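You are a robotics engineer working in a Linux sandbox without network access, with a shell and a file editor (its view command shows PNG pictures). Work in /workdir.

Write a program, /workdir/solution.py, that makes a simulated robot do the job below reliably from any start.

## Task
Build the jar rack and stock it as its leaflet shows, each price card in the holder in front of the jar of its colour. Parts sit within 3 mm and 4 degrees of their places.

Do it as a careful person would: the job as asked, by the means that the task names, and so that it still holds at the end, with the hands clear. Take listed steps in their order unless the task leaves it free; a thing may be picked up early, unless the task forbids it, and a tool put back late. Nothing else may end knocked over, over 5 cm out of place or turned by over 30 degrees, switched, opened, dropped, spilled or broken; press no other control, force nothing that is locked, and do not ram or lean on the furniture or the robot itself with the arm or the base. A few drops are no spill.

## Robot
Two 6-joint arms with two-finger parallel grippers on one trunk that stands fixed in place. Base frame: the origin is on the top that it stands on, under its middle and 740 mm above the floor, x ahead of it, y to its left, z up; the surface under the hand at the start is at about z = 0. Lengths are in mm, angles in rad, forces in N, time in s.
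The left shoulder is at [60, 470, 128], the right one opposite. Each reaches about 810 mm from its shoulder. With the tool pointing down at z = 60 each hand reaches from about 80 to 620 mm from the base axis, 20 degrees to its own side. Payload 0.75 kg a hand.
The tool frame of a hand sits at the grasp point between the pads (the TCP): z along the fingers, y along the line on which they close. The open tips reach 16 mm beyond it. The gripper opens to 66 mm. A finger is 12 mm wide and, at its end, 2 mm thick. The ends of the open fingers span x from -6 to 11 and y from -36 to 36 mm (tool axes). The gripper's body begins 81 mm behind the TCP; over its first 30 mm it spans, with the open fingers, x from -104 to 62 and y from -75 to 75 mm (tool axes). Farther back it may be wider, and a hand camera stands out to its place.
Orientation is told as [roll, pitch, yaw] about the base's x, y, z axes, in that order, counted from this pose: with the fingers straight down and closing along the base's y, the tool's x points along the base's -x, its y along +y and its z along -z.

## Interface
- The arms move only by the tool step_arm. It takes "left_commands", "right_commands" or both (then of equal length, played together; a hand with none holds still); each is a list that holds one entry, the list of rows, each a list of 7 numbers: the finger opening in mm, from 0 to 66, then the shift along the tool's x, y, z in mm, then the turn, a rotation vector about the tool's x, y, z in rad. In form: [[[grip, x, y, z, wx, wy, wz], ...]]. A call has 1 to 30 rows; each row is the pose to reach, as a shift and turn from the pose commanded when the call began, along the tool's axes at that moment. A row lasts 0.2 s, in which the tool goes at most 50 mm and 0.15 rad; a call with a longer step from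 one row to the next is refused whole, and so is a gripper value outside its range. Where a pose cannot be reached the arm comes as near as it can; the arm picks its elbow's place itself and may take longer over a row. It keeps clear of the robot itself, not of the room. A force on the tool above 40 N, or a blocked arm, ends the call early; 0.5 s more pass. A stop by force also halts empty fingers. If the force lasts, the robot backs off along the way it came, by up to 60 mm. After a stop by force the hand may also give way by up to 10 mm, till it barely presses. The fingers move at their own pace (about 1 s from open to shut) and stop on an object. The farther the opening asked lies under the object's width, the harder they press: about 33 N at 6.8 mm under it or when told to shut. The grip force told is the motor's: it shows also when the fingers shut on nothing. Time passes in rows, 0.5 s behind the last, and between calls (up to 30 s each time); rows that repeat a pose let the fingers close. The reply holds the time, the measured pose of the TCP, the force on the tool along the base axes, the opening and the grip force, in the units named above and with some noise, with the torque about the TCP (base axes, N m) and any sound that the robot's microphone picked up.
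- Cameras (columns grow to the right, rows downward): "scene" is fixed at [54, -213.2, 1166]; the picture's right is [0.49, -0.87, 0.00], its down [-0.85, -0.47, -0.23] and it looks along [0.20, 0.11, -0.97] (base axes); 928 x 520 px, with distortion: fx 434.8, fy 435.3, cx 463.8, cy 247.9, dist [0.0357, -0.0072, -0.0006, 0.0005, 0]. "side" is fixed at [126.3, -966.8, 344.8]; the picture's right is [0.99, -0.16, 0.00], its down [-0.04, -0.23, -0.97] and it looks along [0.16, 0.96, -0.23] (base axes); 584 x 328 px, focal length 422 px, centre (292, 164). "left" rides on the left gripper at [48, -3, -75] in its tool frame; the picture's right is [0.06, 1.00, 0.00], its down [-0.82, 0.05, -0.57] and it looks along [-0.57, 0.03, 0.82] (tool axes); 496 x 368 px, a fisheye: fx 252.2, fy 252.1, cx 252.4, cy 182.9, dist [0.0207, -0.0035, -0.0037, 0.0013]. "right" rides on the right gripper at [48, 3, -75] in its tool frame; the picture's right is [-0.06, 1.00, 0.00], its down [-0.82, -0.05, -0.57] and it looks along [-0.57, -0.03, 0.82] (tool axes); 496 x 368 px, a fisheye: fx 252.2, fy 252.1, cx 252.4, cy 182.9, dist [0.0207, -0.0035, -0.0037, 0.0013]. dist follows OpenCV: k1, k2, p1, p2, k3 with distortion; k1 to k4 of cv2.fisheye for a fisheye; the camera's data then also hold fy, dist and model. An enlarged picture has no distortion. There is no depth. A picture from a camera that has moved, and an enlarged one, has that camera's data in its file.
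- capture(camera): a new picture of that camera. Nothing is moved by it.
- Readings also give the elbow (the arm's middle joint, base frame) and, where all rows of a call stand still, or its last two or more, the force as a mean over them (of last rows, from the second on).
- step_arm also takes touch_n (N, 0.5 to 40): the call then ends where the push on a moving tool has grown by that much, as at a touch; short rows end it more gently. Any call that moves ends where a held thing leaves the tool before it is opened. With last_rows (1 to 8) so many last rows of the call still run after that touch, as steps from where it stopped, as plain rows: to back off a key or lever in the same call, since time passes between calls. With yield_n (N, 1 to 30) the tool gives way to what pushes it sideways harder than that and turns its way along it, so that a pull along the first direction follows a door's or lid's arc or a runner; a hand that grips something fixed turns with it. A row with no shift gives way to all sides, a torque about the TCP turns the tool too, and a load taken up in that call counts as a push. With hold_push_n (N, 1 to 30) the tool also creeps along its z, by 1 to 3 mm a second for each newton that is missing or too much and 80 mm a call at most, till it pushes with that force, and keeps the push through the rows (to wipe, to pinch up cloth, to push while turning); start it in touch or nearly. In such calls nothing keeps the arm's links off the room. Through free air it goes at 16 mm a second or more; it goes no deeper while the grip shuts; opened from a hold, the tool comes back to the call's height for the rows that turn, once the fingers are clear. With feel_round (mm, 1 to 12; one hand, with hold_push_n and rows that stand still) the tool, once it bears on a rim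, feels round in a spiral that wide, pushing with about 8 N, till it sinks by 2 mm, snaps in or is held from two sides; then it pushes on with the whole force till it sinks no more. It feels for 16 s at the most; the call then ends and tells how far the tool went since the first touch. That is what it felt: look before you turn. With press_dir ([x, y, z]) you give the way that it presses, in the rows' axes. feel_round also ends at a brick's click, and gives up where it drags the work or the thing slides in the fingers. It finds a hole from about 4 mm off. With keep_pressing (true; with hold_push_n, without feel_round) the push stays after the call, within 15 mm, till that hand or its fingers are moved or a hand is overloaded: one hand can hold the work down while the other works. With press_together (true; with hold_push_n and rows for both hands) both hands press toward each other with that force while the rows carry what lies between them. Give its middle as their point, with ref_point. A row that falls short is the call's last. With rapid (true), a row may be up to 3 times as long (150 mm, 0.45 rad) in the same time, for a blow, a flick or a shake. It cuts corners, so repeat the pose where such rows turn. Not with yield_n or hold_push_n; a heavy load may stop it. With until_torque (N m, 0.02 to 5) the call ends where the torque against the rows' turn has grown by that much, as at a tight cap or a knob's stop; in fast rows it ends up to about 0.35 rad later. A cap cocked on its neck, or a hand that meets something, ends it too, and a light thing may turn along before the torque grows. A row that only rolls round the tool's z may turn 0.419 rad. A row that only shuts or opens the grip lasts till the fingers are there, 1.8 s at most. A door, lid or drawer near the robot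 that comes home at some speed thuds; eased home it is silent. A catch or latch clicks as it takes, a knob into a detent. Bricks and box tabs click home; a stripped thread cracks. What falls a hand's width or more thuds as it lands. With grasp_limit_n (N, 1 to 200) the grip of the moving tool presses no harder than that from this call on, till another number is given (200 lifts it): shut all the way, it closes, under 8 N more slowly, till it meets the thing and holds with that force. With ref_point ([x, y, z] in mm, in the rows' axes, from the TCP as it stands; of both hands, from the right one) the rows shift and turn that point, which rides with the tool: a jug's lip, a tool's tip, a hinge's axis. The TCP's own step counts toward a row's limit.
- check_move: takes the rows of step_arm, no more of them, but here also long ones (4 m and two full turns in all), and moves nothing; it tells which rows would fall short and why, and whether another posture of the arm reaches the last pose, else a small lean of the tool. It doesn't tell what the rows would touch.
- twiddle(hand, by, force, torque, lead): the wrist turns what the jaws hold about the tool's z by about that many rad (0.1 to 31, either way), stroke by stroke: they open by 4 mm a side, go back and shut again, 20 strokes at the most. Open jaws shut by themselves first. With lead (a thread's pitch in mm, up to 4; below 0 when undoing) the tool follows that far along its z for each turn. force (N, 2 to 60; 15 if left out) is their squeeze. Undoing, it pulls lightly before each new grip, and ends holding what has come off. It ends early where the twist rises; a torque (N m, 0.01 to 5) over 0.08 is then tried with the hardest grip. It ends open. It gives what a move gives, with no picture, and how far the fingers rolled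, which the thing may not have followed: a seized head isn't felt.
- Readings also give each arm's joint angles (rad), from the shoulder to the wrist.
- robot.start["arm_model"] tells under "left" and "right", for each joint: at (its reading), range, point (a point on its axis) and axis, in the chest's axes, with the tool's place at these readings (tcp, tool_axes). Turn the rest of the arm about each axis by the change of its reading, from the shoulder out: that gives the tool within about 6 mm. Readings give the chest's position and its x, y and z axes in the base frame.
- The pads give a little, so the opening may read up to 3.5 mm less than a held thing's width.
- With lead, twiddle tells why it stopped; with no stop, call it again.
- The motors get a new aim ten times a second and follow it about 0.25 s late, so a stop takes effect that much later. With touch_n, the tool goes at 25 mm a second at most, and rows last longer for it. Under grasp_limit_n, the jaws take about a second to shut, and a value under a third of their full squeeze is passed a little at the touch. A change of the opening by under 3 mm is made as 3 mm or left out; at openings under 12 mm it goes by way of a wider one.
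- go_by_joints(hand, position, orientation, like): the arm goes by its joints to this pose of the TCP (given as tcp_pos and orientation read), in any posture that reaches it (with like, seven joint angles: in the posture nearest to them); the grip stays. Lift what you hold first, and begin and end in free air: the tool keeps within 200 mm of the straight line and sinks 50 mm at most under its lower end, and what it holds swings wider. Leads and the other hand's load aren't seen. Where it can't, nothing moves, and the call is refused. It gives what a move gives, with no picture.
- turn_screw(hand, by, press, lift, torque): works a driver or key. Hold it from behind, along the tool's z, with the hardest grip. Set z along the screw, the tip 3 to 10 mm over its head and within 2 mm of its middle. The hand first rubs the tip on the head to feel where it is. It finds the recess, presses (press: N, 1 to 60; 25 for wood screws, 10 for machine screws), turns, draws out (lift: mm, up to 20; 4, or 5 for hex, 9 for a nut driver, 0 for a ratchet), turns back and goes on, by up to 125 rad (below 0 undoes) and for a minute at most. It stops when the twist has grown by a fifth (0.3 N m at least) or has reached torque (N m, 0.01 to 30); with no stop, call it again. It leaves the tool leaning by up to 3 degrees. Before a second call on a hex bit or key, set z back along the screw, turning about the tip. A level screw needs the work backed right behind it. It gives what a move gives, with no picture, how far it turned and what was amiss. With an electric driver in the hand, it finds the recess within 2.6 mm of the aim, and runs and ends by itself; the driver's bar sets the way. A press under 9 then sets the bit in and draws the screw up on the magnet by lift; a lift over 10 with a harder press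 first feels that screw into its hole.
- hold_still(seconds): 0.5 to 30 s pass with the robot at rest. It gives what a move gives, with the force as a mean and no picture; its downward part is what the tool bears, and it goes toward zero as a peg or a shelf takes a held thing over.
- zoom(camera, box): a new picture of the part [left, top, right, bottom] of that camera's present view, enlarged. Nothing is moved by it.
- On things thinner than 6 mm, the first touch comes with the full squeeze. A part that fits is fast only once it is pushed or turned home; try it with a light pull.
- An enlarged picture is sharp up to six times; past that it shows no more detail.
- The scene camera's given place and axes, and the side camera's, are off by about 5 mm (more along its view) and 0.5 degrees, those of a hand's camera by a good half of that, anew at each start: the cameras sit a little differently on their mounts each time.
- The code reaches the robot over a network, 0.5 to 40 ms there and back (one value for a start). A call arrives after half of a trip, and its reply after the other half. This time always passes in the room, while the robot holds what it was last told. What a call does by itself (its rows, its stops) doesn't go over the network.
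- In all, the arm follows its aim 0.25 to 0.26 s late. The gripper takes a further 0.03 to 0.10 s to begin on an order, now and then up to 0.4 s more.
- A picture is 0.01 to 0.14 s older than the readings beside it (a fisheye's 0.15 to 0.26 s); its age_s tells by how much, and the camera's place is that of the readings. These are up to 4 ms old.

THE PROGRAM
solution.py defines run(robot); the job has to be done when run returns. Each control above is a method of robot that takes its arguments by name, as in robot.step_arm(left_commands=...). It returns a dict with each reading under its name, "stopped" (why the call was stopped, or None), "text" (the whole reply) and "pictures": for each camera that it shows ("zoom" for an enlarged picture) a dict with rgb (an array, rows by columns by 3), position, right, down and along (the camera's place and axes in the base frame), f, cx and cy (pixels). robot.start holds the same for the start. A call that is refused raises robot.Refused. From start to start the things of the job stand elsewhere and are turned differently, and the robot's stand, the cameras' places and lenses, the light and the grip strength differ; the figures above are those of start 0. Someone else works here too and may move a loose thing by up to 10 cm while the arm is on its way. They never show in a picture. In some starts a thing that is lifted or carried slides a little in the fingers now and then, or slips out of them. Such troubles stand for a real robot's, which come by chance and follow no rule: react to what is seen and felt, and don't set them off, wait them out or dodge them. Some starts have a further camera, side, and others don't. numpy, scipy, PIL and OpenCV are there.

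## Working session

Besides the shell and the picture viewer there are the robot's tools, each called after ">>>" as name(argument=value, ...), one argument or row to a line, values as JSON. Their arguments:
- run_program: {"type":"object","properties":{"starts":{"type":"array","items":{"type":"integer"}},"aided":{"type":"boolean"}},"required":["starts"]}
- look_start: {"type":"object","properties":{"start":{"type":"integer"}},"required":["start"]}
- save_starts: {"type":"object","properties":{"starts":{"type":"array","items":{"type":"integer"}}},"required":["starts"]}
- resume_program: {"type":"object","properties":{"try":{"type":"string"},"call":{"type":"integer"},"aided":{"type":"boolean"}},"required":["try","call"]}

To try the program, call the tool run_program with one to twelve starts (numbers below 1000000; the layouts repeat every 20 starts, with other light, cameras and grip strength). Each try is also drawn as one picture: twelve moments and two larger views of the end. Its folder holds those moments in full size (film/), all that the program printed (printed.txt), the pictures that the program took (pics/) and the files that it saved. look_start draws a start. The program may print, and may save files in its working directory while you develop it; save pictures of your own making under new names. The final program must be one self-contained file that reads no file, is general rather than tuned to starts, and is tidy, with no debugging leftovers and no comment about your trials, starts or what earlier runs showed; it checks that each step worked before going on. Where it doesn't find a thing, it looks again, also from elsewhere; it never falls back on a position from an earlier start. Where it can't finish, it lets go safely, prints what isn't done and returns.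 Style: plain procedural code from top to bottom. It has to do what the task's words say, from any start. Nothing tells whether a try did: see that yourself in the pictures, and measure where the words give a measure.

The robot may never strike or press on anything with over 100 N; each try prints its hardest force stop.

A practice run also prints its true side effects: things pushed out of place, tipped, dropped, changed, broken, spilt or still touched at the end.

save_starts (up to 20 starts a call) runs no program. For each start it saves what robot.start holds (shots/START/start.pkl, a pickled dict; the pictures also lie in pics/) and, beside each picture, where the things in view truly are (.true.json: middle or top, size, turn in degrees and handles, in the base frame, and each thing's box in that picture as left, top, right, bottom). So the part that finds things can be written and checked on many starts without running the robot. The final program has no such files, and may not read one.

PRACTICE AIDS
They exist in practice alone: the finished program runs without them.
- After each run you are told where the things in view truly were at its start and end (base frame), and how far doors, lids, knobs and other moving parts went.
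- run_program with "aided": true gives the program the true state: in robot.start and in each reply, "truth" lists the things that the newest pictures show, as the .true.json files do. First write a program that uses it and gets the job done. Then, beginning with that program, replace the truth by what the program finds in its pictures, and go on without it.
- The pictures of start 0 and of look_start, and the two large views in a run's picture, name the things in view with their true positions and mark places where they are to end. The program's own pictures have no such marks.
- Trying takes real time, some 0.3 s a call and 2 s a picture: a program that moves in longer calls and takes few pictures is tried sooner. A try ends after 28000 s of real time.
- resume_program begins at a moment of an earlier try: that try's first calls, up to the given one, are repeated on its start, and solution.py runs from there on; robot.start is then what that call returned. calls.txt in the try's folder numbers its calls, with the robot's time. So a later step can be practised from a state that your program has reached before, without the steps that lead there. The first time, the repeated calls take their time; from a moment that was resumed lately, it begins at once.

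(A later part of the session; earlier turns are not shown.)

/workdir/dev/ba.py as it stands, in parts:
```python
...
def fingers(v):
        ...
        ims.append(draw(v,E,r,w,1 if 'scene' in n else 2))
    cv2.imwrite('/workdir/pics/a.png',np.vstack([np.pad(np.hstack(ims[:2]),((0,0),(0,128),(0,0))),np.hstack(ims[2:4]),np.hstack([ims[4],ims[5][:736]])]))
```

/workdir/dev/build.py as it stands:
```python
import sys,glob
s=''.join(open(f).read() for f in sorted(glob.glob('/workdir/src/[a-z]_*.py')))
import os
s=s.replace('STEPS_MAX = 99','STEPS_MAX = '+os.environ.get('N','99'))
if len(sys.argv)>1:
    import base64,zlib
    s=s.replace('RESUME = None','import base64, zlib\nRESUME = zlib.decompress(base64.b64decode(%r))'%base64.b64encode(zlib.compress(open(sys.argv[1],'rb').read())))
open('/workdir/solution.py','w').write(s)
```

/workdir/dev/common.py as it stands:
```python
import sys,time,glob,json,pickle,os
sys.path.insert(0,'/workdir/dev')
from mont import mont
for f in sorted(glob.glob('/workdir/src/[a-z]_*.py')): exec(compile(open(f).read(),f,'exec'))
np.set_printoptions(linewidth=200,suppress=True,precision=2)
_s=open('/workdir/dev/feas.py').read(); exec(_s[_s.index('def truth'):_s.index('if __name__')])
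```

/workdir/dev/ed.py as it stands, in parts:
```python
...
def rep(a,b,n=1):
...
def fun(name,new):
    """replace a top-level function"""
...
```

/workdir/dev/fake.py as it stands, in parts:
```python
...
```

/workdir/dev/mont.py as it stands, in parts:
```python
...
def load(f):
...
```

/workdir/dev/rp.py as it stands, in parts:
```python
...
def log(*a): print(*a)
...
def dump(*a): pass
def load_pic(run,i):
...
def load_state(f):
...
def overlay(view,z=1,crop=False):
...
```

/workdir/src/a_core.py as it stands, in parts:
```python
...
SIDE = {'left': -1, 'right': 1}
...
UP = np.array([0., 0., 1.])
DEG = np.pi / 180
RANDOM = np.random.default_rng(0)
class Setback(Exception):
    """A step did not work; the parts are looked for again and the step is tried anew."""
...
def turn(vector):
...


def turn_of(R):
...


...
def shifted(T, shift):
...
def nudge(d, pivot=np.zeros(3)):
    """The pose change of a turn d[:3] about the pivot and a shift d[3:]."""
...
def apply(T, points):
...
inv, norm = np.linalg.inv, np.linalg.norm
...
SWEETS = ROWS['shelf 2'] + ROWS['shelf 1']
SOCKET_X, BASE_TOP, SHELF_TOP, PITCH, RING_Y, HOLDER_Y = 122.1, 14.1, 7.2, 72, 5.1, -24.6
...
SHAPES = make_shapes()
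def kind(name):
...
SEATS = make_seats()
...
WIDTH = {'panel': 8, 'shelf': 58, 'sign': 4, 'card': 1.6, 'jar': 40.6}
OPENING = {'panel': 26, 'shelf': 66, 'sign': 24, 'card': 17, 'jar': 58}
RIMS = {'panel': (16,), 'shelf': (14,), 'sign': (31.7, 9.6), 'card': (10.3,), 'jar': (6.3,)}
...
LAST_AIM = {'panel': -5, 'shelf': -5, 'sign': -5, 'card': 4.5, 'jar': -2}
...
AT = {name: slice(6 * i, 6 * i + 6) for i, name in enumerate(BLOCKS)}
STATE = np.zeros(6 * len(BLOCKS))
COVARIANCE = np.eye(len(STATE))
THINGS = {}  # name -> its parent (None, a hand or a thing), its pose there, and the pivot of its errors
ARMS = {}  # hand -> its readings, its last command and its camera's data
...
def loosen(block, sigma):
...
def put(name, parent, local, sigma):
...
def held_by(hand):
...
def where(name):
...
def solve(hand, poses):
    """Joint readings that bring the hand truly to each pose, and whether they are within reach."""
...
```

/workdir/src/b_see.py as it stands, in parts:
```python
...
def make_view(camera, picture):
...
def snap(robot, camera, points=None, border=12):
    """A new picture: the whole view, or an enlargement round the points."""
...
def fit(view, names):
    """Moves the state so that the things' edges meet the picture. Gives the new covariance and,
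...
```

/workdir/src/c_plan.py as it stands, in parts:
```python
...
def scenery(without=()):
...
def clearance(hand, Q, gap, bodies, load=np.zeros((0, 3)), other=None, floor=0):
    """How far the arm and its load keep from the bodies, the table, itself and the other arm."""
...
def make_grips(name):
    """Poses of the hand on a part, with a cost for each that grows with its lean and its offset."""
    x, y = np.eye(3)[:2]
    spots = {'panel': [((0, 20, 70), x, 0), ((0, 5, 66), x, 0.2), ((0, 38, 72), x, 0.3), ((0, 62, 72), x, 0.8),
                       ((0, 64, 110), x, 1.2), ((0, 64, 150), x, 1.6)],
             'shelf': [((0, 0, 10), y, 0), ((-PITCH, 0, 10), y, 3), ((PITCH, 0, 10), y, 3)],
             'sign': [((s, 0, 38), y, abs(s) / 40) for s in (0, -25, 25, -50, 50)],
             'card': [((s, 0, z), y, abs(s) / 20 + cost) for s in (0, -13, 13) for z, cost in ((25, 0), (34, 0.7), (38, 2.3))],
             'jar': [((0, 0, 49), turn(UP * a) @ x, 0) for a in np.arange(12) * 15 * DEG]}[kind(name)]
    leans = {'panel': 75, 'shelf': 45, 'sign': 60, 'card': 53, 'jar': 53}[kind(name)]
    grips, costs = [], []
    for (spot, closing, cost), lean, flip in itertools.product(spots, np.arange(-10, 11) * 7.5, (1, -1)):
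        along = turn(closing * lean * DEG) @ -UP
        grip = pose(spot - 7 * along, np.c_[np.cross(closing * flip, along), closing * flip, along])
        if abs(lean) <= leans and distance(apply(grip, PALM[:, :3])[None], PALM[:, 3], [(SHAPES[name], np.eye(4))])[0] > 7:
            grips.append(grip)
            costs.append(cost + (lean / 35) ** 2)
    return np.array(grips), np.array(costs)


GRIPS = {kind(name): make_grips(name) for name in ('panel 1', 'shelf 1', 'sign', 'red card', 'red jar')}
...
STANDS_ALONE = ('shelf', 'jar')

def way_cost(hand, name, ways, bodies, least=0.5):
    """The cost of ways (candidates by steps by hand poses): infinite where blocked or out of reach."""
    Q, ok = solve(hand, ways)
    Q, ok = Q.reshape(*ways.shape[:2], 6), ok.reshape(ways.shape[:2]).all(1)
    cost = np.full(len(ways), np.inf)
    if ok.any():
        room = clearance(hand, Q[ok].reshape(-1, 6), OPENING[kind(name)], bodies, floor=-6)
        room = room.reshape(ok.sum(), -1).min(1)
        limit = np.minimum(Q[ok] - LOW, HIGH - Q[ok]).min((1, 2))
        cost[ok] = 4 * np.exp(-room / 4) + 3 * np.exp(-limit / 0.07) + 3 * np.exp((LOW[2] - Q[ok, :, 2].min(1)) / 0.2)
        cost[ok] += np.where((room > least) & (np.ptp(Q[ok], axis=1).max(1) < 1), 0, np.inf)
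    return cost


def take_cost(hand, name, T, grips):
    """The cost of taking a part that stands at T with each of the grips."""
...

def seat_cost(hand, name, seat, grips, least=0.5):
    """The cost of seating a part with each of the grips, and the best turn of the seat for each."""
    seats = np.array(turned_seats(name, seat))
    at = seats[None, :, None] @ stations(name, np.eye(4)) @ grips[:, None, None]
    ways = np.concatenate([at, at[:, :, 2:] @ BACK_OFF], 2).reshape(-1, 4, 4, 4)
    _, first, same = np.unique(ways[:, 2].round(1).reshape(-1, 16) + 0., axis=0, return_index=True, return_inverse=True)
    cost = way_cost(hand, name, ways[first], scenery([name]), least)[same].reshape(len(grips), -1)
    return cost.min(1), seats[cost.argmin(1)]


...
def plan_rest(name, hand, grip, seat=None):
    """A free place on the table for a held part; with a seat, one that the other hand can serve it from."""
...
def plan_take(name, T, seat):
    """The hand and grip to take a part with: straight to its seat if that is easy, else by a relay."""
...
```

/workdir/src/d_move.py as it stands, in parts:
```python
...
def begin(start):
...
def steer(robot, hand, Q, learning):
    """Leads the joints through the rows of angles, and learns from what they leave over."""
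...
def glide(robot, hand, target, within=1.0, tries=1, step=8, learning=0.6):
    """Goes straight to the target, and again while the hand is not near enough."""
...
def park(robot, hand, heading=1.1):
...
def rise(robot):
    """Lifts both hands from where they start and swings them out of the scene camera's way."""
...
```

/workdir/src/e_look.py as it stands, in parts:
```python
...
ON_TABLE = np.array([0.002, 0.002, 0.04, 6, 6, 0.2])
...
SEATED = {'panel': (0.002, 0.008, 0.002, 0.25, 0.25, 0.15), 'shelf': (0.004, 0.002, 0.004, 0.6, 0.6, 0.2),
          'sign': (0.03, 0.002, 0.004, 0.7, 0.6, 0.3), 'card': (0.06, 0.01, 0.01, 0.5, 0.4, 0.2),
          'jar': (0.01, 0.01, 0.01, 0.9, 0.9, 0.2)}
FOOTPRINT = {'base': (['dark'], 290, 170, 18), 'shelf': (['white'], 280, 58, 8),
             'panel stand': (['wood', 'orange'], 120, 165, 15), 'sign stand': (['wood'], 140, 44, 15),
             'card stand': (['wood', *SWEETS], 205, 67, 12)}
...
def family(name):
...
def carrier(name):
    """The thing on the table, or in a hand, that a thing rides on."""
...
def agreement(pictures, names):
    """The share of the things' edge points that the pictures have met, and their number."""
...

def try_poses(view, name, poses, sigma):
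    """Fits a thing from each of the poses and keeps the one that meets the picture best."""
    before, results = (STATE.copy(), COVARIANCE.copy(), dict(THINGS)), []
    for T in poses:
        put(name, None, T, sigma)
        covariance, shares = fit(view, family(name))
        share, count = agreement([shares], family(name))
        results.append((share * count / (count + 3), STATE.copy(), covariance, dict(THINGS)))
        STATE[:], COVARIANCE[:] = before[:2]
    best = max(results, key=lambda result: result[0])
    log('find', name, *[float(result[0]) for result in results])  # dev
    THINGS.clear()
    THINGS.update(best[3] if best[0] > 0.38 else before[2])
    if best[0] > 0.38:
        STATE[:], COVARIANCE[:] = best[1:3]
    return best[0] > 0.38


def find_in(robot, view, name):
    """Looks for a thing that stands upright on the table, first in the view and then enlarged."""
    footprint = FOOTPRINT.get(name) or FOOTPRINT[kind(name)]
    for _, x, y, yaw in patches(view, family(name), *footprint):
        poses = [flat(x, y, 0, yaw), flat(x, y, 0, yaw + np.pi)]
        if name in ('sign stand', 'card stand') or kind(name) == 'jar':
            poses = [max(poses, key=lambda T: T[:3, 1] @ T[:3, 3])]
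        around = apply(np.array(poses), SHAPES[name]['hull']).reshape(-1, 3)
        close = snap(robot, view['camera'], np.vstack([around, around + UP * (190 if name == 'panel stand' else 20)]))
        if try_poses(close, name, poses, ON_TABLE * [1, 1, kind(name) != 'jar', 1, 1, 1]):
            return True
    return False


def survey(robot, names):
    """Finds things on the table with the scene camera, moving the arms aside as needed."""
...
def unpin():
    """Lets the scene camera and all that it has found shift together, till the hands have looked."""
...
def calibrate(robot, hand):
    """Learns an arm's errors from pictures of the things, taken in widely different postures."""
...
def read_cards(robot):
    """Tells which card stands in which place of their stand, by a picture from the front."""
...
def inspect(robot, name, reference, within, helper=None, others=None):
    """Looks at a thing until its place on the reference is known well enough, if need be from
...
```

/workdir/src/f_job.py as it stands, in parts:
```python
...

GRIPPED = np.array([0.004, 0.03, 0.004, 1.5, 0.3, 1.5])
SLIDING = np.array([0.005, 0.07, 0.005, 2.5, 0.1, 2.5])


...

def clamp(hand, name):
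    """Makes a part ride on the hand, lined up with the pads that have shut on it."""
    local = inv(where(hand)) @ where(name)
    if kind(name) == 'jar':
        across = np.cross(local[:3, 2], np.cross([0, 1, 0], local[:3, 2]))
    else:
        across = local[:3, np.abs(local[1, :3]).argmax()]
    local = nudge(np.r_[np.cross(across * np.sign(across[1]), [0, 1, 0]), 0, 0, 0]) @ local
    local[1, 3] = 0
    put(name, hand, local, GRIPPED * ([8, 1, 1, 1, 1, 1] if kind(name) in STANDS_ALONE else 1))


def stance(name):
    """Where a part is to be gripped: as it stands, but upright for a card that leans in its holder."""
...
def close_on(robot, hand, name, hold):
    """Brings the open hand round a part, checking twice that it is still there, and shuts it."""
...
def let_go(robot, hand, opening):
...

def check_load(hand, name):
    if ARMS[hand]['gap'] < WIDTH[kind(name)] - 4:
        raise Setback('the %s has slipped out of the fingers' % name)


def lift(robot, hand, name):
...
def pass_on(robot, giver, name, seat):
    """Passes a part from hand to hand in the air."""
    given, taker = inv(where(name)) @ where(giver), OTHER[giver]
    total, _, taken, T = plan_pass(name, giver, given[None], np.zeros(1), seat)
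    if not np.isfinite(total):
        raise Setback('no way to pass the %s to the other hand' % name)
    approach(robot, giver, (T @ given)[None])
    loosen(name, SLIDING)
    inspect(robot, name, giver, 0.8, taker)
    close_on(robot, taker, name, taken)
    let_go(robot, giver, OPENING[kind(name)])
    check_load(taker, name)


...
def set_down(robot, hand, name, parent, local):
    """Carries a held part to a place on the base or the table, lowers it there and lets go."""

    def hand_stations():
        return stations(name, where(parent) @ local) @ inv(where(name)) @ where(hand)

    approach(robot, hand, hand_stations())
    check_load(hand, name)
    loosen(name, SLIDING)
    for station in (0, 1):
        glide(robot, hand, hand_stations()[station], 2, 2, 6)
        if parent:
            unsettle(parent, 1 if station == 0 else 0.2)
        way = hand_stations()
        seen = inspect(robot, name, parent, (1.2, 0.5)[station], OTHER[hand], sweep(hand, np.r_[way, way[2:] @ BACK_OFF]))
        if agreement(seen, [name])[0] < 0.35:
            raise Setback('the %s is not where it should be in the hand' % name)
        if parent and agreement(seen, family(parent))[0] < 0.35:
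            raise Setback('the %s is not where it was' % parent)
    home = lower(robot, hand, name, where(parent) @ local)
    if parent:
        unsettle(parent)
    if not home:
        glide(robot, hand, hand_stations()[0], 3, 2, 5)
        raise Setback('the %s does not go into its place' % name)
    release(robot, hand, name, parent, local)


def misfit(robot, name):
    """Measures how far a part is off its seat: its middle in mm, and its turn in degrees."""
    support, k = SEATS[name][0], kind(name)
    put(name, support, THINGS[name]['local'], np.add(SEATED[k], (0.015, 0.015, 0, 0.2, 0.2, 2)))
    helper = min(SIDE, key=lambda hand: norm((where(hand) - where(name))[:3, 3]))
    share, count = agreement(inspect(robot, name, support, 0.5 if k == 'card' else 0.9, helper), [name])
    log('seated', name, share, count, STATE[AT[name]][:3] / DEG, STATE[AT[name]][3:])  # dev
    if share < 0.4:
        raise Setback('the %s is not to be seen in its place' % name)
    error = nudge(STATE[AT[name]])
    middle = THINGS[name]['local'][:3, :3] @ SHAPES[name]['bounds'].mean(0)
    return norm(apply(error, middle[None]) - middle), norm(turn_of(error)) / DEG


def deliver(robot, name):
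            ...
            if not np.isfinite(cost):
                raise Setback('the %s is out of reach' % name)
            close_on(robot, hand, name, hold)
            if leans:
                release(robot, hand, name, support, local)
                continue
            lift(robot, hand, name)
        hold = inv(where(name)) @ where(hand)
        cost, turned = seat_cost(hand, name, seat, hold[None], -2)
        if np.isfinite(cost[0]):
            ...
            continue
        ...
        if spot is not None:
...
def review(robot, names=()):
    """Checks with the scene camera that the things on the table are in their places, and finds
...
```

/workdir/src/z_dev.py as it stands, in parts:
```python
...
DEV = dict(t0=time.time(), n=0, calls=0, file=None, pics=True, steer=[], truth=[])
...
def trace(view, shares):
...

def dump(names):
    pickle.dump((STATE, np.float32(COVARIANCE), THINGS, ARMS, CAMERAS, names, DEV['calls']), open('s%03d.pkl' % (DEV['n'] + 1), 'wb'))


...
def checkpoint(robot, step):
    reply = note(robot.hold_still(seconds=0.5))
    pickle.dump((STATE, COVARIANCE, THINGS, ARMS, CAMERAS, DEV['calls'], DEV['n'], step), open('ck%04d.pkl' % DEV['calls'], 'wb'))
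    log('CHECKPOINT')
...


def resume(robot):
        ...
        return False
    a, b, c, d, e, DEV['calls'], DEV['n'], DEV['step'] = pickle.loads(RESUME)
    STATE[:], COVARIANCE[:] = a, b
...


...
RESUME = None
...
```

```bash
cd /workdir; cat > /tmp/e1.py <<'EOF'
from ed import *
fun('try_poses', '''
def try_guesses(view, name, guesses):
    """Fits a thing from each guess (its parent, pose and spread, or None for where it is held to be)
    and keeps the one that meets the picture best. Gives its number, or None if none of them fits."""
    before, results = (STATE.copy(), COVARIANCE.copy(), dict(THINGS)), []
    for guess in guesses:
        if guess:
            put(name, *guess)
        covariance, shares = fit(view, family(name))
        results.append((*agreement([shares], family(name)), STATE.copy(), covariance, dict(THINGS)))
        STATE[:], COVARIANCE[:] = before[:2]
        THINGS.update(before[2])
    share, count = np.array([result[:2] for result in results]).T
    score = share * count / (0.7 * count + 0.3 * count.max() + 3) + [0 if guess else 0.1 for guess in guesses]
    log('find', name, *['%.2f/%.0f' % result[:2] for result in results])  # dev
    if score.max() < 0.38:
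        return None
    STATE[:], COVARIANCE[:], things = results[score.argmax()][2:]
    THINGS.update(things)
    return score.argmax()
''')
rep('''        if try_poses(close, name, poses, ON_TABLE * [1, 1, kind(name) != 'jar', 1, 1, 1]):
''','''        if try_guesses(close, name, [(None, T, ON_TABLE * [1, 1, kind(name) != 'jar', 1, 1, 1]) for T in poses]) is not None:
''')
EOF
PYTHONPATH=dev python3 /tmp/e1.py; cat > /tmp/t1.py <<'EOF'
import sys; sys.path.insert(0,'/workdir/dev')
exec(open('/workdir/dev/rp.py').read())
import re
def getview(run,n,camera):
    fs=sorted(glob.glob(f'/workdir/runs/{run}/pics/*.png'))
    fs=[f for f in fs if not os.path.basename(f).startswith('000')]
    return fs
run='023_start2'
fs=getview(run,0,0); print(len(fs)); print([os.path.basename(f) for f in fs[-22:]])
print(open(f'/workdir/runs/{run}/calls.txt').read().split('\n')[648:656])
print(json.load(open(fs[-5][:-3]+'json')))
EOF
python3 /tmp/t1.py; ls dev
```

```text
257
['677_zoom.png', '679_scene.png', '683_zoom.png', '684_zoom.png', '686_zoom.png', '687_zoom.png', '696_zoom.png', '697_zoom.png', '699_zoom.png', '700_scene.png', '701_zoom.png', '703_zoom.png', '704_zoom.png', '705_scene.png', '706_zoom.png', '708_zoom.png', '709_zoom.png', '710_scene.png', '711_zoom.png', '713_zoom.png', '714_zoom.png', '716_zoom.png']
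['649 890.6 s step_arm', '650 894.0 s step_arm', '651 894.1 s zoom', '652 894.2 s zoom', '653 897.0 s step_arm', '654 897.0 s zoom', '655 897.5 s capture', '656 897.6 s zoom']
{'position': [378.4, 557.6, 1440.6], 'right': [-0.9964, 0.0844, 0.0], 'down': [0.0783, 0.9238, -0.3747], 'along': [-0.0316, -0.3733, -0.9272], 'f': 595.4, 'cx': 463.8, 'cy': 247.9, 'fy': 596.0, 'dist': [0.0357, -0.0072, -0.0006, 0.0005, 0], 'model': 'radial', 'age_s': 0.09}
armerr.py
armerr2.py
ba.pkl
ba.py
ba2.py
base0.py
base1.py
build.py
common.py
ed.py
fake.py
feas.py
jid.py
lay.py
lg.sh
mont.py
probe.py
rect.py
rect2.py
rp.py
s001.pkl
s002.pkl
sm.sh
t1.py
t2.py
t3.py
t4.py
t5.py
tdet.py
th.py
v001.jpg
v002.jpg
vis0.py
```

```bash
cd /workdir; cat > /tmp/e2.py <<'EOF'
from ed import *
rep('''GRIPPED = np.array([0.004, 0.03, 0.004, 1.5, 0.3, 1.5])
SLIDING = np.array([0.005, 0.07, 0.005, 2.5, 0.1, 2.5])
''','''GRIPPED = np.array([0.004, 0.02, 0.004, 1.5, 0.3, 1.5])
CREEPING = np.array([0.003, 0.008, 0.003, 0.5, 0.1, 0.5])
SLID = np.array([0.015, 0.1, 0.015, 5, 0.4, 5])
''')
rep('''    put(name, hand, local, GRIPPED * ([8, 1, 1, 1, 1, 1] if kind(name) in STANDS_ALONE else 1))
''','''    put(name, hand, local, GRIPPED * {'shelf': [8, 1, 1, 1, 1, 1], 'jar': [3, 0.6, 1, 1, 1, 1]}.get(kind(name), 1))
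''')
fun('check_load','''
def slides(hand, name):
    """Guesses at a held part's pose: as it was, sunk in the fingers, or turned between the pads."""
    T = where(hand)
    local, down = inv(T) @ where(name), -T[2, :3] * [1, 0, 1]
    changes = [np.r_[0, angle, 0, down * sunk] for sunk, angle in ((0, 0), (12, 0), (24, 0), (5, 0.25), (5, -0.25), (5, 0.55), (5, -0.55))]
    return [None] + [(hand, nudge(change, UP * 7) @ local, SLID) for change in changes]


def check_load(robot, hand, name):
    """Checks by the fingers and the hand's camera that a part is still held, and how."""
    if ARMS[hand]['gap'] < max(WIDTH[kind(name)] - 4, 0):
        raise Setback('the %s has slipped out of the fingers' % name)
    loosen(name, CREEPING)
    view = snap(robot, hand, apply(where(hand), np.array(list(itertools.product((-55, 45), (-45, 45), (0, 70))))), 0)
    dump([name])  # dev
    best = try_guesses(view, name, slides(hand, name))
    trace_fit(view, name)  # dev
    if best is None:
        raise Setback('the %s is not to be seen in the fingers' % name)
    if best:
        print('The %s has slid in the fingers.' % name)
''')
EOF
PYTHONPATH=dev python3 /tmp/e2.py; cat > /tmp/t1.py <<'EOF'
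import sys; sys.path.insert(0,'/workdir/dev')
exec(open('/workdir/dev/rp.py').read())
run='023_start2'
ims=[]
for n,k in ((231,697),(236,704),(240,709)):
    load_state(f'{run}/s{n}.pkl')
    name='yellow jar'
    if n==231: L0=inv(where('right'))@where(name)
    put(name,'right',L0,GRIPPED*[3,.6,1,1,1,1])
    p,rgb=load_pic(run,k); p['rgb']=rgb
    view=make_view('right',p); t0=time.time()
    b=try_guesses(view,name,slides('right',name)); print(b,time.time()-t0, (inv(where('right'))@where(name))[:3,3]-L0[:3,3], turn_of(inv(L0)@inv(where('right'))@where(name))/DEG, where(name)[:3,3]+where(name)[:3,2]*30)
    fit(view,[name]); ims.append(overlay(view))
cv2.imwrite('/workdir/pics/a.png',np.hstack(ims))
EOF
python3 /tmp/t1.py
```

```text
   0    0 find yellow jar 0.02/27 0.09/23 0.89/20 0.85/20 0.85/19 0.87/20 0.82/19 0.56/37
2 0.2901160717010498 [ 3.37 -0.57 18.6 ] [ 1.9  -0.88  0.05] [259.83  15.63 130.36]
   0    1 find yellow jar 0.03/29 0.84/22 0.89/24 0.90/23 0.89/24 0.90/23 0.85/25 0.66/41
3 0.3003687858581543 [ 2.22 -0.51 19.26] [ 1.5  -0.63 -0.09] [258.     9.78 130.48]
   0    1 find yellow jar 0.03/28 0.04/33 0.90/22 0.90/22 0.89/24 0.90/22 0.77/23 0.59/41
4 0.29845356941223145 [ 4.55 -0.88 16.97] [ 3.13 -1.45 -0.08] [258.47  10.35 136.37]
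```

View /workdir/pics/a.png

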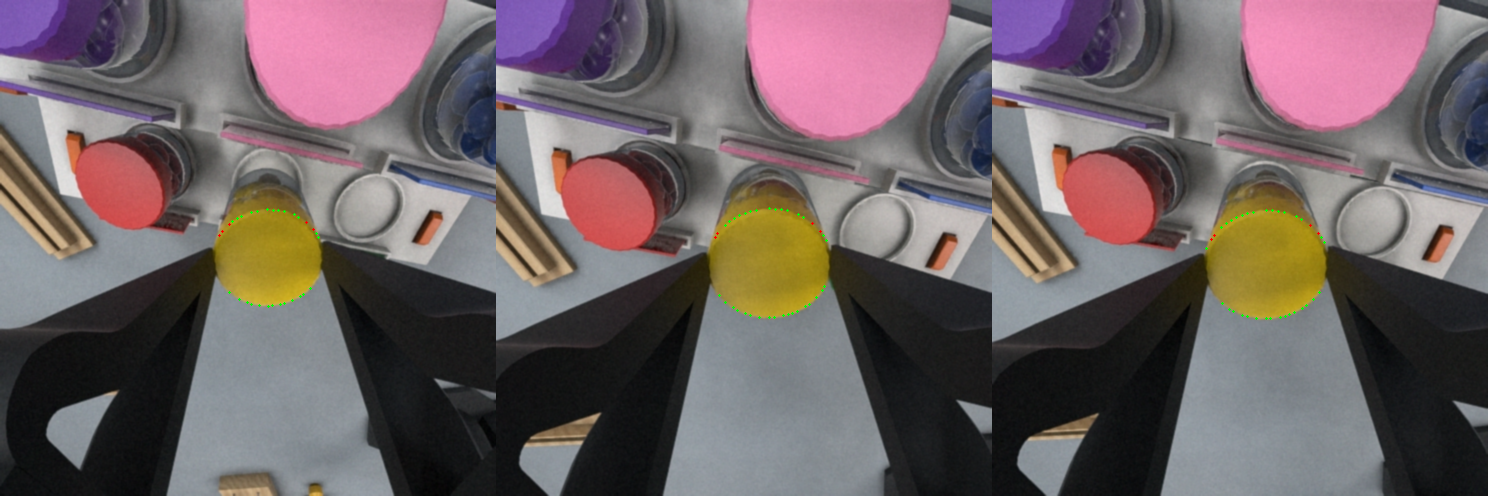

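```bash
cd /workdir; cat > /tmp/e3.py <<'EOF'
from ed import *
rep('''             'shelf': [((0, 0, 10), y, 0), ((-PITCH, 0, 10), y, 3), ((PITCH, 0, 10), y, 3)],
''','''             'shelf': [((s, 0, z), y, abs(s) / 24 + cost) for s in (0, -PITCH, PITCH) for z, cost in ((12, -2), (15, 0))],
''')
rep('''             'card': [((s, 0, z), y, abs(s) / 20 + cost) for s in (0, -13, 13) for z, cost in ((25, 0), (34, 0.7), (38, 2.3))],
             'jar': [((0, 0, 49), turn(UP * a) @ x, 0) for a in np.arange(12) * 15 * DEG]}[kind(name)]
''','''             'card': [((s, 0, z), y, abs(s) / 20 + cost) for s in (0, -13, 13) for z, cost in ((25, 0), (34, 0.7), (38, 2.3))]
             + [((s, 0, 37), y, 5) for s in (-25, 25)],
             'jar': [((0, 0, z), turn(UP * a) @ x, cost) for a in np.arange(12) * 15 * DEG for z, cost in ((36, 0), (49, 1.5))]}[kind(name)]
''')
rep('def way_cost(hand, name, ways, bodies, least=0.5):','def way_cost(hand, name, ways, bodies, least=-1):')
rep('def seat_cost(hand, name, seat, grips, least=0.5):','def seat_cost(hand, name, seat, grips, least=-1):')
rep('bodies, floor=-6)','bodies, floor=1.5)')
rep("'card': 17, 'jar': 58}","'card': 15, 'jar': 56}")
rep('''def clamp(hand, name):
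    """Makes a part ride on the hand, lined up with the pads that have shut on it."""
''','''def clamp(hand, name):
    """Makes a part ride on the hand, lined up with the pads that have shut on it."""
    if THINGS[name]['parent'] not in SIDE:
        TAKEN_FROM[name] = THINGS[name]['parent'], inv(where(THINGS[name]['parent'])) @ where(name)
''')
rep('''SLID = np.array([0.015, 0.1, 0.015, 5, 0.4, 5])
''','''SLID = np.array([0.015, 0.1, 0.015, 5, 0.4, 5])
ASTRAY = np.array([0.05, 0.05, 0.05, 4, 4, 3])
TAKEN_FROM = {}  # part -> what it last stood on, and its pose there
''')
fun('check_load','''
def check_load(robot, hand, name):
    """Checks by the fingers and the hand's camera that a part is still held, and how."""
    loosen(name, CREEPING)
    view = snap(robot, hand, apply(where(hand), np.array(list(itertools.product((-55, 45), (-45, 45), (0, 70))))), 0)
    dump([name])  # dev
    best = try_guesses(view, name, slides(hand, name))
    trace_fit(view, name)  # dev
    if ARMS[hand]['gap'] < WIDTH[kind(name)] - 4 or best is None and kind(name) in ('card', 'sign'):
        put(name, *TAKEN_FROM[name], ASTRAY)
        raise Setback('the %s has slipped out of the fingers' % name)
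    if best != 0:
        print('The %s has slid in the fingers.' % name)
        log('SLID', best, ARMS[hand]['gap'], THINGS[name]['local'][:3, 3], STATE[AT[name]][:3] / DEG, STATE[AT[name]][3:])  # dev
    if best is None:
        loosen(name, 2 * SLID)
''')
rep('''    check_load(hand, name)


def release''','''    check_load(robot, hand, name)


def release''')
rep('''    loosen(name, SLIDING)
    inspect(robot, name, giver, 0.8, taker)
''','''    check_load(robot, giver, name)
    inspect(robot, name, giver, 0.8, taker)
''')
rep('check_load(taker, name)','check_load(robot, taker, name)')
fun('lower','''
def rock(robot, hand, target, pivot):
    """Rocks a part that has caught in a funnel, pressing on it lightly."""
    changes = [np.r_[0, 0, 0.012 * np.sin(1.5 * a), 1.6 * np.cos(a), 1.6 * np.sin(a), 0] for a in np.arange(16) * np.pi / 4]
    steer(robot, hand, solve(hand, [nudge(change, pivot) @ target for change in changes] + [target])[0], 0)


def lower(robot, hand, name, seat):
    """Lowers a hovering part into its seat. Where it catches, it is rocked, then lifted and tried
    a little to the side. Returns whether it has gone home."""
    goal, k, aside = seat @ inv(where(name)) @ where(hand), kind(name), np.zeros(3)

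    def height():
        return (where(hand) - goal)[2, 3]

    for rim, aim in zip(RIMS[k], [below + 2 for below in RIMS[k][1:]] + [LAST_AIM[k]]):
        home = max(aim, 0) + (3 if aim == LAST_AIM[k] else 5)
        for attempt in range(6):
            if attempt:
                angle = attempt * (2.4 if k in ('panel', 'card', 'jar') else np.pi)
                aside = seat[:3, :3] @ [np.cos(angle), np.sin(angle), 0] * (0.5 + 0.25 * attempt)
                glide(robot, hand, shifted(where(hand), UP * (rim + 5 - height())), step=4, learning=0)
            glide(robot, hand, shifted(goal, aside + UP * (rim + 3)), 0.6, 5 if rim == RIMS[k][0] else 2, 4)
            log('  hover %.1f' % height(), (inv(seat) @ where(name))[:2, 3])  # dev
            before = np.inf
            while max(aim, 0) + 1.2 < height() < before - 2:
                before = height()
                glide(robot, hand, shifted(goal, aside + UP * max(aim, before - 9)), step=3, learning=0)
                log('  sink %.1f' % height(), (inv(seat) @ where(name))[:2, 3])  # dev
                if max(home, before - 2) < height() < rim - 1.2:
                    rock(robot, hand, shifted(goal, aside + UP * max(aim, before - 12)), seat[:3, 3])
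                    log('  sink r%.1f' % height(), (inv(seat) @ where(name))[:2, 3])  # dev
            if height() < max(rim - 5, home):
                break
        if height() > home:
            return False
    steer(robot, hand, [ARMS[hand]['q']], 0)
    return True
''')
rep('''    check_load(hand, name)
    loosen(name, SLIDING)
    for station in (0, 1):
        glide(robot, hand, hand_stations()[station], 2, 2, 6)
''','''    for station in (0, 1):
        glide(robot, hand, hand_stations()[station], 2, 2, 6)
        check_load(robot, hand, name)
''')
rep('''np.add(SEATED[k], (0.015, 0.015, 0, 0.2, 0.2, 2)))''','''SEATED[k] + np.array([0.015, 0.015, 0, 0.2, 0.2, 2]) * (0.25 if k == 'jar' else 1))''')
rep("seat_cost(hand, name, seat, hold[None], -2)","seat_cost(hand, name, seat, hold[None], -3.5)")
fun('recover','''
def find_again(robot, name):
    """Looks for a part that has gone astray: where it should be, in its seat, and where it stood before."""
    places = [(THINGS[name]['parent'], THINGS[name]['local']), SEATS[name], TAKEN_FROM.get(name, SEATS[name])]
    for parent, local in places:
        view = snap(robot, 'scene', apply(where(parent) @ local, SHAPES[name]['hull']), 15)
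        dump([name])  # dev
        best = try_guesses(view, name, [(parent, local, ASTRAY)])
        trace_fit(view, name)  # dev
        if best is not None:
            return True
    return kind(name) in STANDS_ALONE and not survey(robot, [name])


def recover(robot, name):
    """Brings the hands clear after a setback, and looks where things are now."""
    for hand in SIDE:
        if not held_by(hand) and clearance(hand, ARMS[hand]['q'], ARMS[hand]['gap'], scenery())[0] < 12:
            let_go(robot, hand, max(ARMS[hand]['gap'], OPENING[kind(name)]))
    if THINGS[name]['parent'] not in SIDE:
        for hand in SIDE:
            park(robot, hand)
    review(robot, [carrier(name), 'base'])
    if THINGS[name]['parent'] in THINGS and len(family(name)) == 1 and not find_again(robot, name):
        log('LOST', name)  # dev
''')
s=open('/workdir/src/z_dev.py').read()
s=s.replace('''def dump(names):''','''def trace_fit(view, name):
    before = STATE.copy(), RANDOM.bit_generator.state
    trace(view, fit(view, [name])[1])
    STATE[:] = before[0]


def dump(names):''')
s=s.replace("DEV['n'], step), open('ck","DEV['n'], step, TAKEN_FROM), open('ck").replace("DEV['step'] = pickle.loads(RESUME)","DEV['step'], f = pickle.loads(RESUME)\n    TAKEN_FROM.update(f)")
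open('/workdir/src/z_dev.py','w').write(s)
EOF
PYTHONPATH=dev python3 /tmp/e3.py; python3 dev/build.py; python3 dev/fake.py; cat > /tmp/t2.py <<'EOF'
import sys; sys.path.insert(0,'/workdir/dev')
exec(open('/workdir/dev/rp.py').read())
print({k:len(v[0]) for k,v in GRIPS.items()})
for run in ('023_start6','023_start1'):
    load_state(run+'/end.pkl')
    for c in SWEETS:
        n=c+' card'; t0=time.time()
        cost,hand,hold=plan_take(n,stance(n),where(SEATS[n][0])@SEATS[n][1])
        print(n,'%.1f'%cost,hand,hold if hold is None else (hold[:3,3],hold[:3,2]),'%.1fs'%(time.time()-t0))
    for c in SWEETS:
        n=c+' jar'; t0=time.time(); G,k=GRIPS['jar']
        print(n,[(round(float(x.min()),1),G[x.argmin()][2,3].round()) for x in (k+seat_cost(h,n,where(SEATS[n][0])@SEATS[n][1],G)[0] for h in SIDE)],'%.1fs'%(time.time()-t0))
EOF
python3 /tmp/t2.py
```

```text
unused local head in trace_move
unused local reply in checkpoint
unused local robot in resume
unused top {'os'}
{'panel': 130, 'shelf': 150, 'sign': 108, 'card': 330, 'jar': 720}
purple card inf None None 0.5s
pink card inf None None 0.4s
blue card 11.0 right (array([30.55,  0.  , 41.26]), array([-0.79,  0.  , -0.61])) 0.9s
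red card inf None None 0.6s
yellow card inf None None 0.6s
green card inf right (array([-5.55,  0.  , 29.26]), array([ 0.79,  0.  , -0.61])) 1.1s
purple jar [(1.4, np.float64(42.0)), (0.9, np.float64(42.0))] 1.1s
pink jar [(7.6, np.float64(55.0)), (2.3, np.float64(42.0))] 0.9s
blue jar [(12.7, np.float64(54.0)), (1.6, np.float64(42.0))] 0.8s
red jar [(3.0, np.float64(56.0)), (2.3, np.float64(56.0))] 1.5s
yellow jar [(inf, np.float64(40.0)), (1.6, np.float64(43.0))] 1.2s
green jar [(inf, np.float64(40.0)), (0.7, np.float64(42.0))] 1.1s
purple card inf None None 0.4s
pink card inf None None 0.5s
blue card inf None None 0.6s
red card inf None None 0.6s
yellow card 16.2 left (array([-26.81,   0.  ,  43.76]), array([ 0.26,  0.  , -0.97])) 2.1s
green card inf None None 1.1s
purple jar [(2.2, np.float64(42.0)), (2.0, np.float64(43.0))] 0.8s
pink jar [(3.9, np.float64(55.0)), (2.2, np.float64(56.0))] 0.8s
blue jar [(2.4, np.float64(42.0)), (2.1, np.float64(56.0))] 0.9s
red jar [(0.8, np.float64(42.0)), (1.6, np.float64(43.0))] 1.2s
yellow jar [(2.9, np.float64(56.0)), (2.6, np.float64(56.0))] 1.3s
green jar [(1.6, np.float64(43.0)), (1.4, np.float64(43.0))] 1.5s
```

```bash
cd /workdir; cat > /tmp/t2.py <<'EOF'
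import sys; sys.path.insert(0,'/workdir/dev')
exec(open('/workdir/dev/rp.py').read())
for run in ('023_start6','023_start1'):
    load_state(run+'/end.pkl')
    for c in SWEETS:
        n=c+' card'; t0=time.time(); j=THINGS.pop(c+' jar')
        cost,hand,hold=plan_take(n,stance(n),where(SEATS[n][0])@SEATS[n][1]); THINGS[c+' jar']=j
        print(n,'%.1f'%cost,hand,hold if hold is None else (hold[:3,3],hold[:3,2]),'%.1fs'%(time.time()-t0), end='; ')
        n=c+' jar'; G,k=GRIPS['jar']
        print([round(float((k+take_cost(h,n,where(n),G)).min()),1) for h in SIDE])
EOF
python3 /tmp/t2.py
```

```text
purple card 5.1 right (array([ 0.,  0., 45.]), array([ 0.,  0., -1.])) 1.6s; [2.0, 1.0]
pink card 5.2 right (array([ 0.,  0., 45.]), array([ 0.,  0., -1.])) 0.9s; [inf, 2.5]
blue card 5.4 right (array([ 0.,  0., 45.]), array([ 0.,  0., -1.])) 1.0s; [inf, 1.5]
red card 4.6 right (array([ 0.91,  0.  , 44.94]), array([-0.13,  0.  , -0.99])) 1.3s; [3.9, 2.4]
yellow card 3.4 right (array([ 2.68,  0.  , 40.47]), array([-0.38,  0.  , -0.92])) 1.2s; [inf, 1.6]
green card 2.1 right (array([ 3.5 ,  0.  , 31.06]), array([-0.5 ,  0.  , -0.87])) 1.1s; [inf, 0.7]
purple card 5.5 right (array([ 0.,  0., 45.]), array([ 0.,  0., -1.])) 0.7s; [2.4, 2.2]
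pink card 5.2 right (array([ 0.,  0., 45.]), array([ 0.,  0., -1.])) 0.8s; [3.9, 2.3]
blue card 5.1 right (array([ 0.,  0., 45.]), array([ 0.,  0., -1.])) 1.0s; [2.6, 2.3]
red card 4.1 right (array([ 2.68,  0.  , 40.47]), array([-0.38,  0.  , -0.92])) 1.1s; [0.8, 2.2]
yellow card 3.9 right (array([ 1.81,  0.  , 44.76]), array([-0.26,  0.  , -0.97])) 1.5s; [2.9, 2.8]
green card 3.6 right (array([ 0.91,  0.  , 44.94]), array([-0.13,  0.  , -0.99])) 1.9s; [1.6, 1.6]
```

```bash
cd /workdir; cat > /tmp/e4.py <<'EOF'
from ed import *
rep('''             'card': [((s, 0, z), y, abs(s) / 20 + cost) for s in (0, -13, 13) for z, cost in ((25, 0), (34, 0.7), (38, 2.3))]
             + [((s, 0, 37), y, 5) for s in (-25, 25)],
''','''             'card': [((s, 0, z), y, abs(s) / 20 + cost) for s in (0, -13, 13) for z, cost in ((25, 0), (34, 0.7), (38, 2.3))],
''')
fun('deliver','''
def sits(robot, name):
    """Whether a part is seen to sit in its place, with a margin."""
    if THINGS[name]['parent'] != SEATS[name][0]:
        return False
    off, turned = misfit(robot, name)
    if off > 2.5 or turned > 3:
        return False
    put(name, SEATS[name][0], THINGS[name]['local'], SEATED[kind(name)])
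    return True


def take(robot, name):
    """Shuts the hand that suits best on a part, and returns that hand."""
    support, local = SEATS[name]
    cost, hand, hold = plan_take(name, stance(name), where(support) @ local)
    log('plan', name, cost, hand, hold if hold is None else hold[:3, 3])  # dev
    if not np.isfinite(cost):
        raise Setback('the %s is out of reach' % name)
    close_on(robot, hand, name, hold)
    return hand


def deliver(robot, name):
    """Brings a part from wherever it is to its seat, till it is seen to sit there."""
    support, local = SEATS[name]
    for _ in range(7):
        if sits(robot, name):
            return
        seat, hand = where(support) @ local, THINGS[name]['parent']
        if hand not in SIDE:
            only_leans = hand == support and kind(name) == 'card' and norm((where(name) - seat)[:3, 3]) < 2
            hand = take(robot, name)
            if only_leans:
                release(robot, hand, name, support, local)
                continue
            lift(robot, hand, name)
        hold = inv(where(name)) @ where(hand)
        cost, turned = seat_cost(hand, name, seat, hold[None], -3.5)
        if np.isfinite(cost[0]):
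            set_down(robot, hand, name, support, inv(where(support)) @ turned[0])
            continue
        spot = plan_rest(name, hand, hold, seat) if kind(name) in STANDS_ALONE else None
        if spot is not None:
            set_down(robot, hand, name, None, spot)
        else:
            pass_on(robot, hand, name, seat)
    raise Setback('the %s does not come to sit in its place' % name)


def set_aside(robot, name):
    """Puts a jar or a shelf on a free place of the table."""
    hand = THINGS[name]['parent']
    if hand is None:
        return
    if hand not in SIDE:
        hand = take(robot, name)
        lift(robot, hand, name)
    spot = plan_rest(name, hand, inv(where(name)) @ where(hand))
    if spot is None:
        raise Setback('there is no room to put the %s down' % name)
    set_down(robot, hand, name, None, spot)
''')
fun('run','''
def persist(robot, step, name):
    """Does a step on a part, and tries anew after each setback."""
    for attempt in range(5):
        try:
            if attempt:
                recover(robot, name)
            return step(robot, name)
        except Setback as setback:
            log('SETBACK', setback, traceback.extract_tb(setback.__traceback__)[-2].name)  # dev
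            print('Setback: %s.' % setback)
    raise Setback('the %s cannot be put in its place' % name)


def run(robot):
    if not resume(robot):  # dev
        begin(robot.start)
        rise(robot)
        log('missing', survey(robot, ['base', 'panel stand', 'card stand', 'sign stand', 'shelf 1', 'shelf 2'] + list(FOOTPRINT)[5:]))
        unpin()
        for hand in SIDE:
            calibrate(robot, hand)
        read_cards(robot)
    cards = [colour + ' card' for colour in SWEETS]
    for step, name in enumerate(list(SEATS)[:11] + cards + list(SEATS)[11:]):
        if step < DEV.get('step', 0): continue  # dev
        checkpoint(robot, step)  # dev
        if THINGS[name]['parent'] != SEATS[name][0]:
            review(robot)
        persist(robot, deliver, name)
    checkpoint(robot, 99)  # dev
    for _ in range(3):
        leaning = [card for card in cards if not persist(robot, sits, card)]
        for card in leaning:
            jar = card.replace('card', 'jar')
            persist(robot, set_aside, jar)
            persist(robot, deliver, card)
            persist(robot, deliver, jar)
        if not leaning:
            break
    for hand in SIDE:
        park(robot, hand)
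''')
EOF
PYTHONPATH=dev python3 /tmp/e4.py; python3 dev/build.py; python3 dev/fake.py
```

```text
unused local head in trace_move
unused local reply in checkpoint
unused local robot in resume
unused top {'os'}
```

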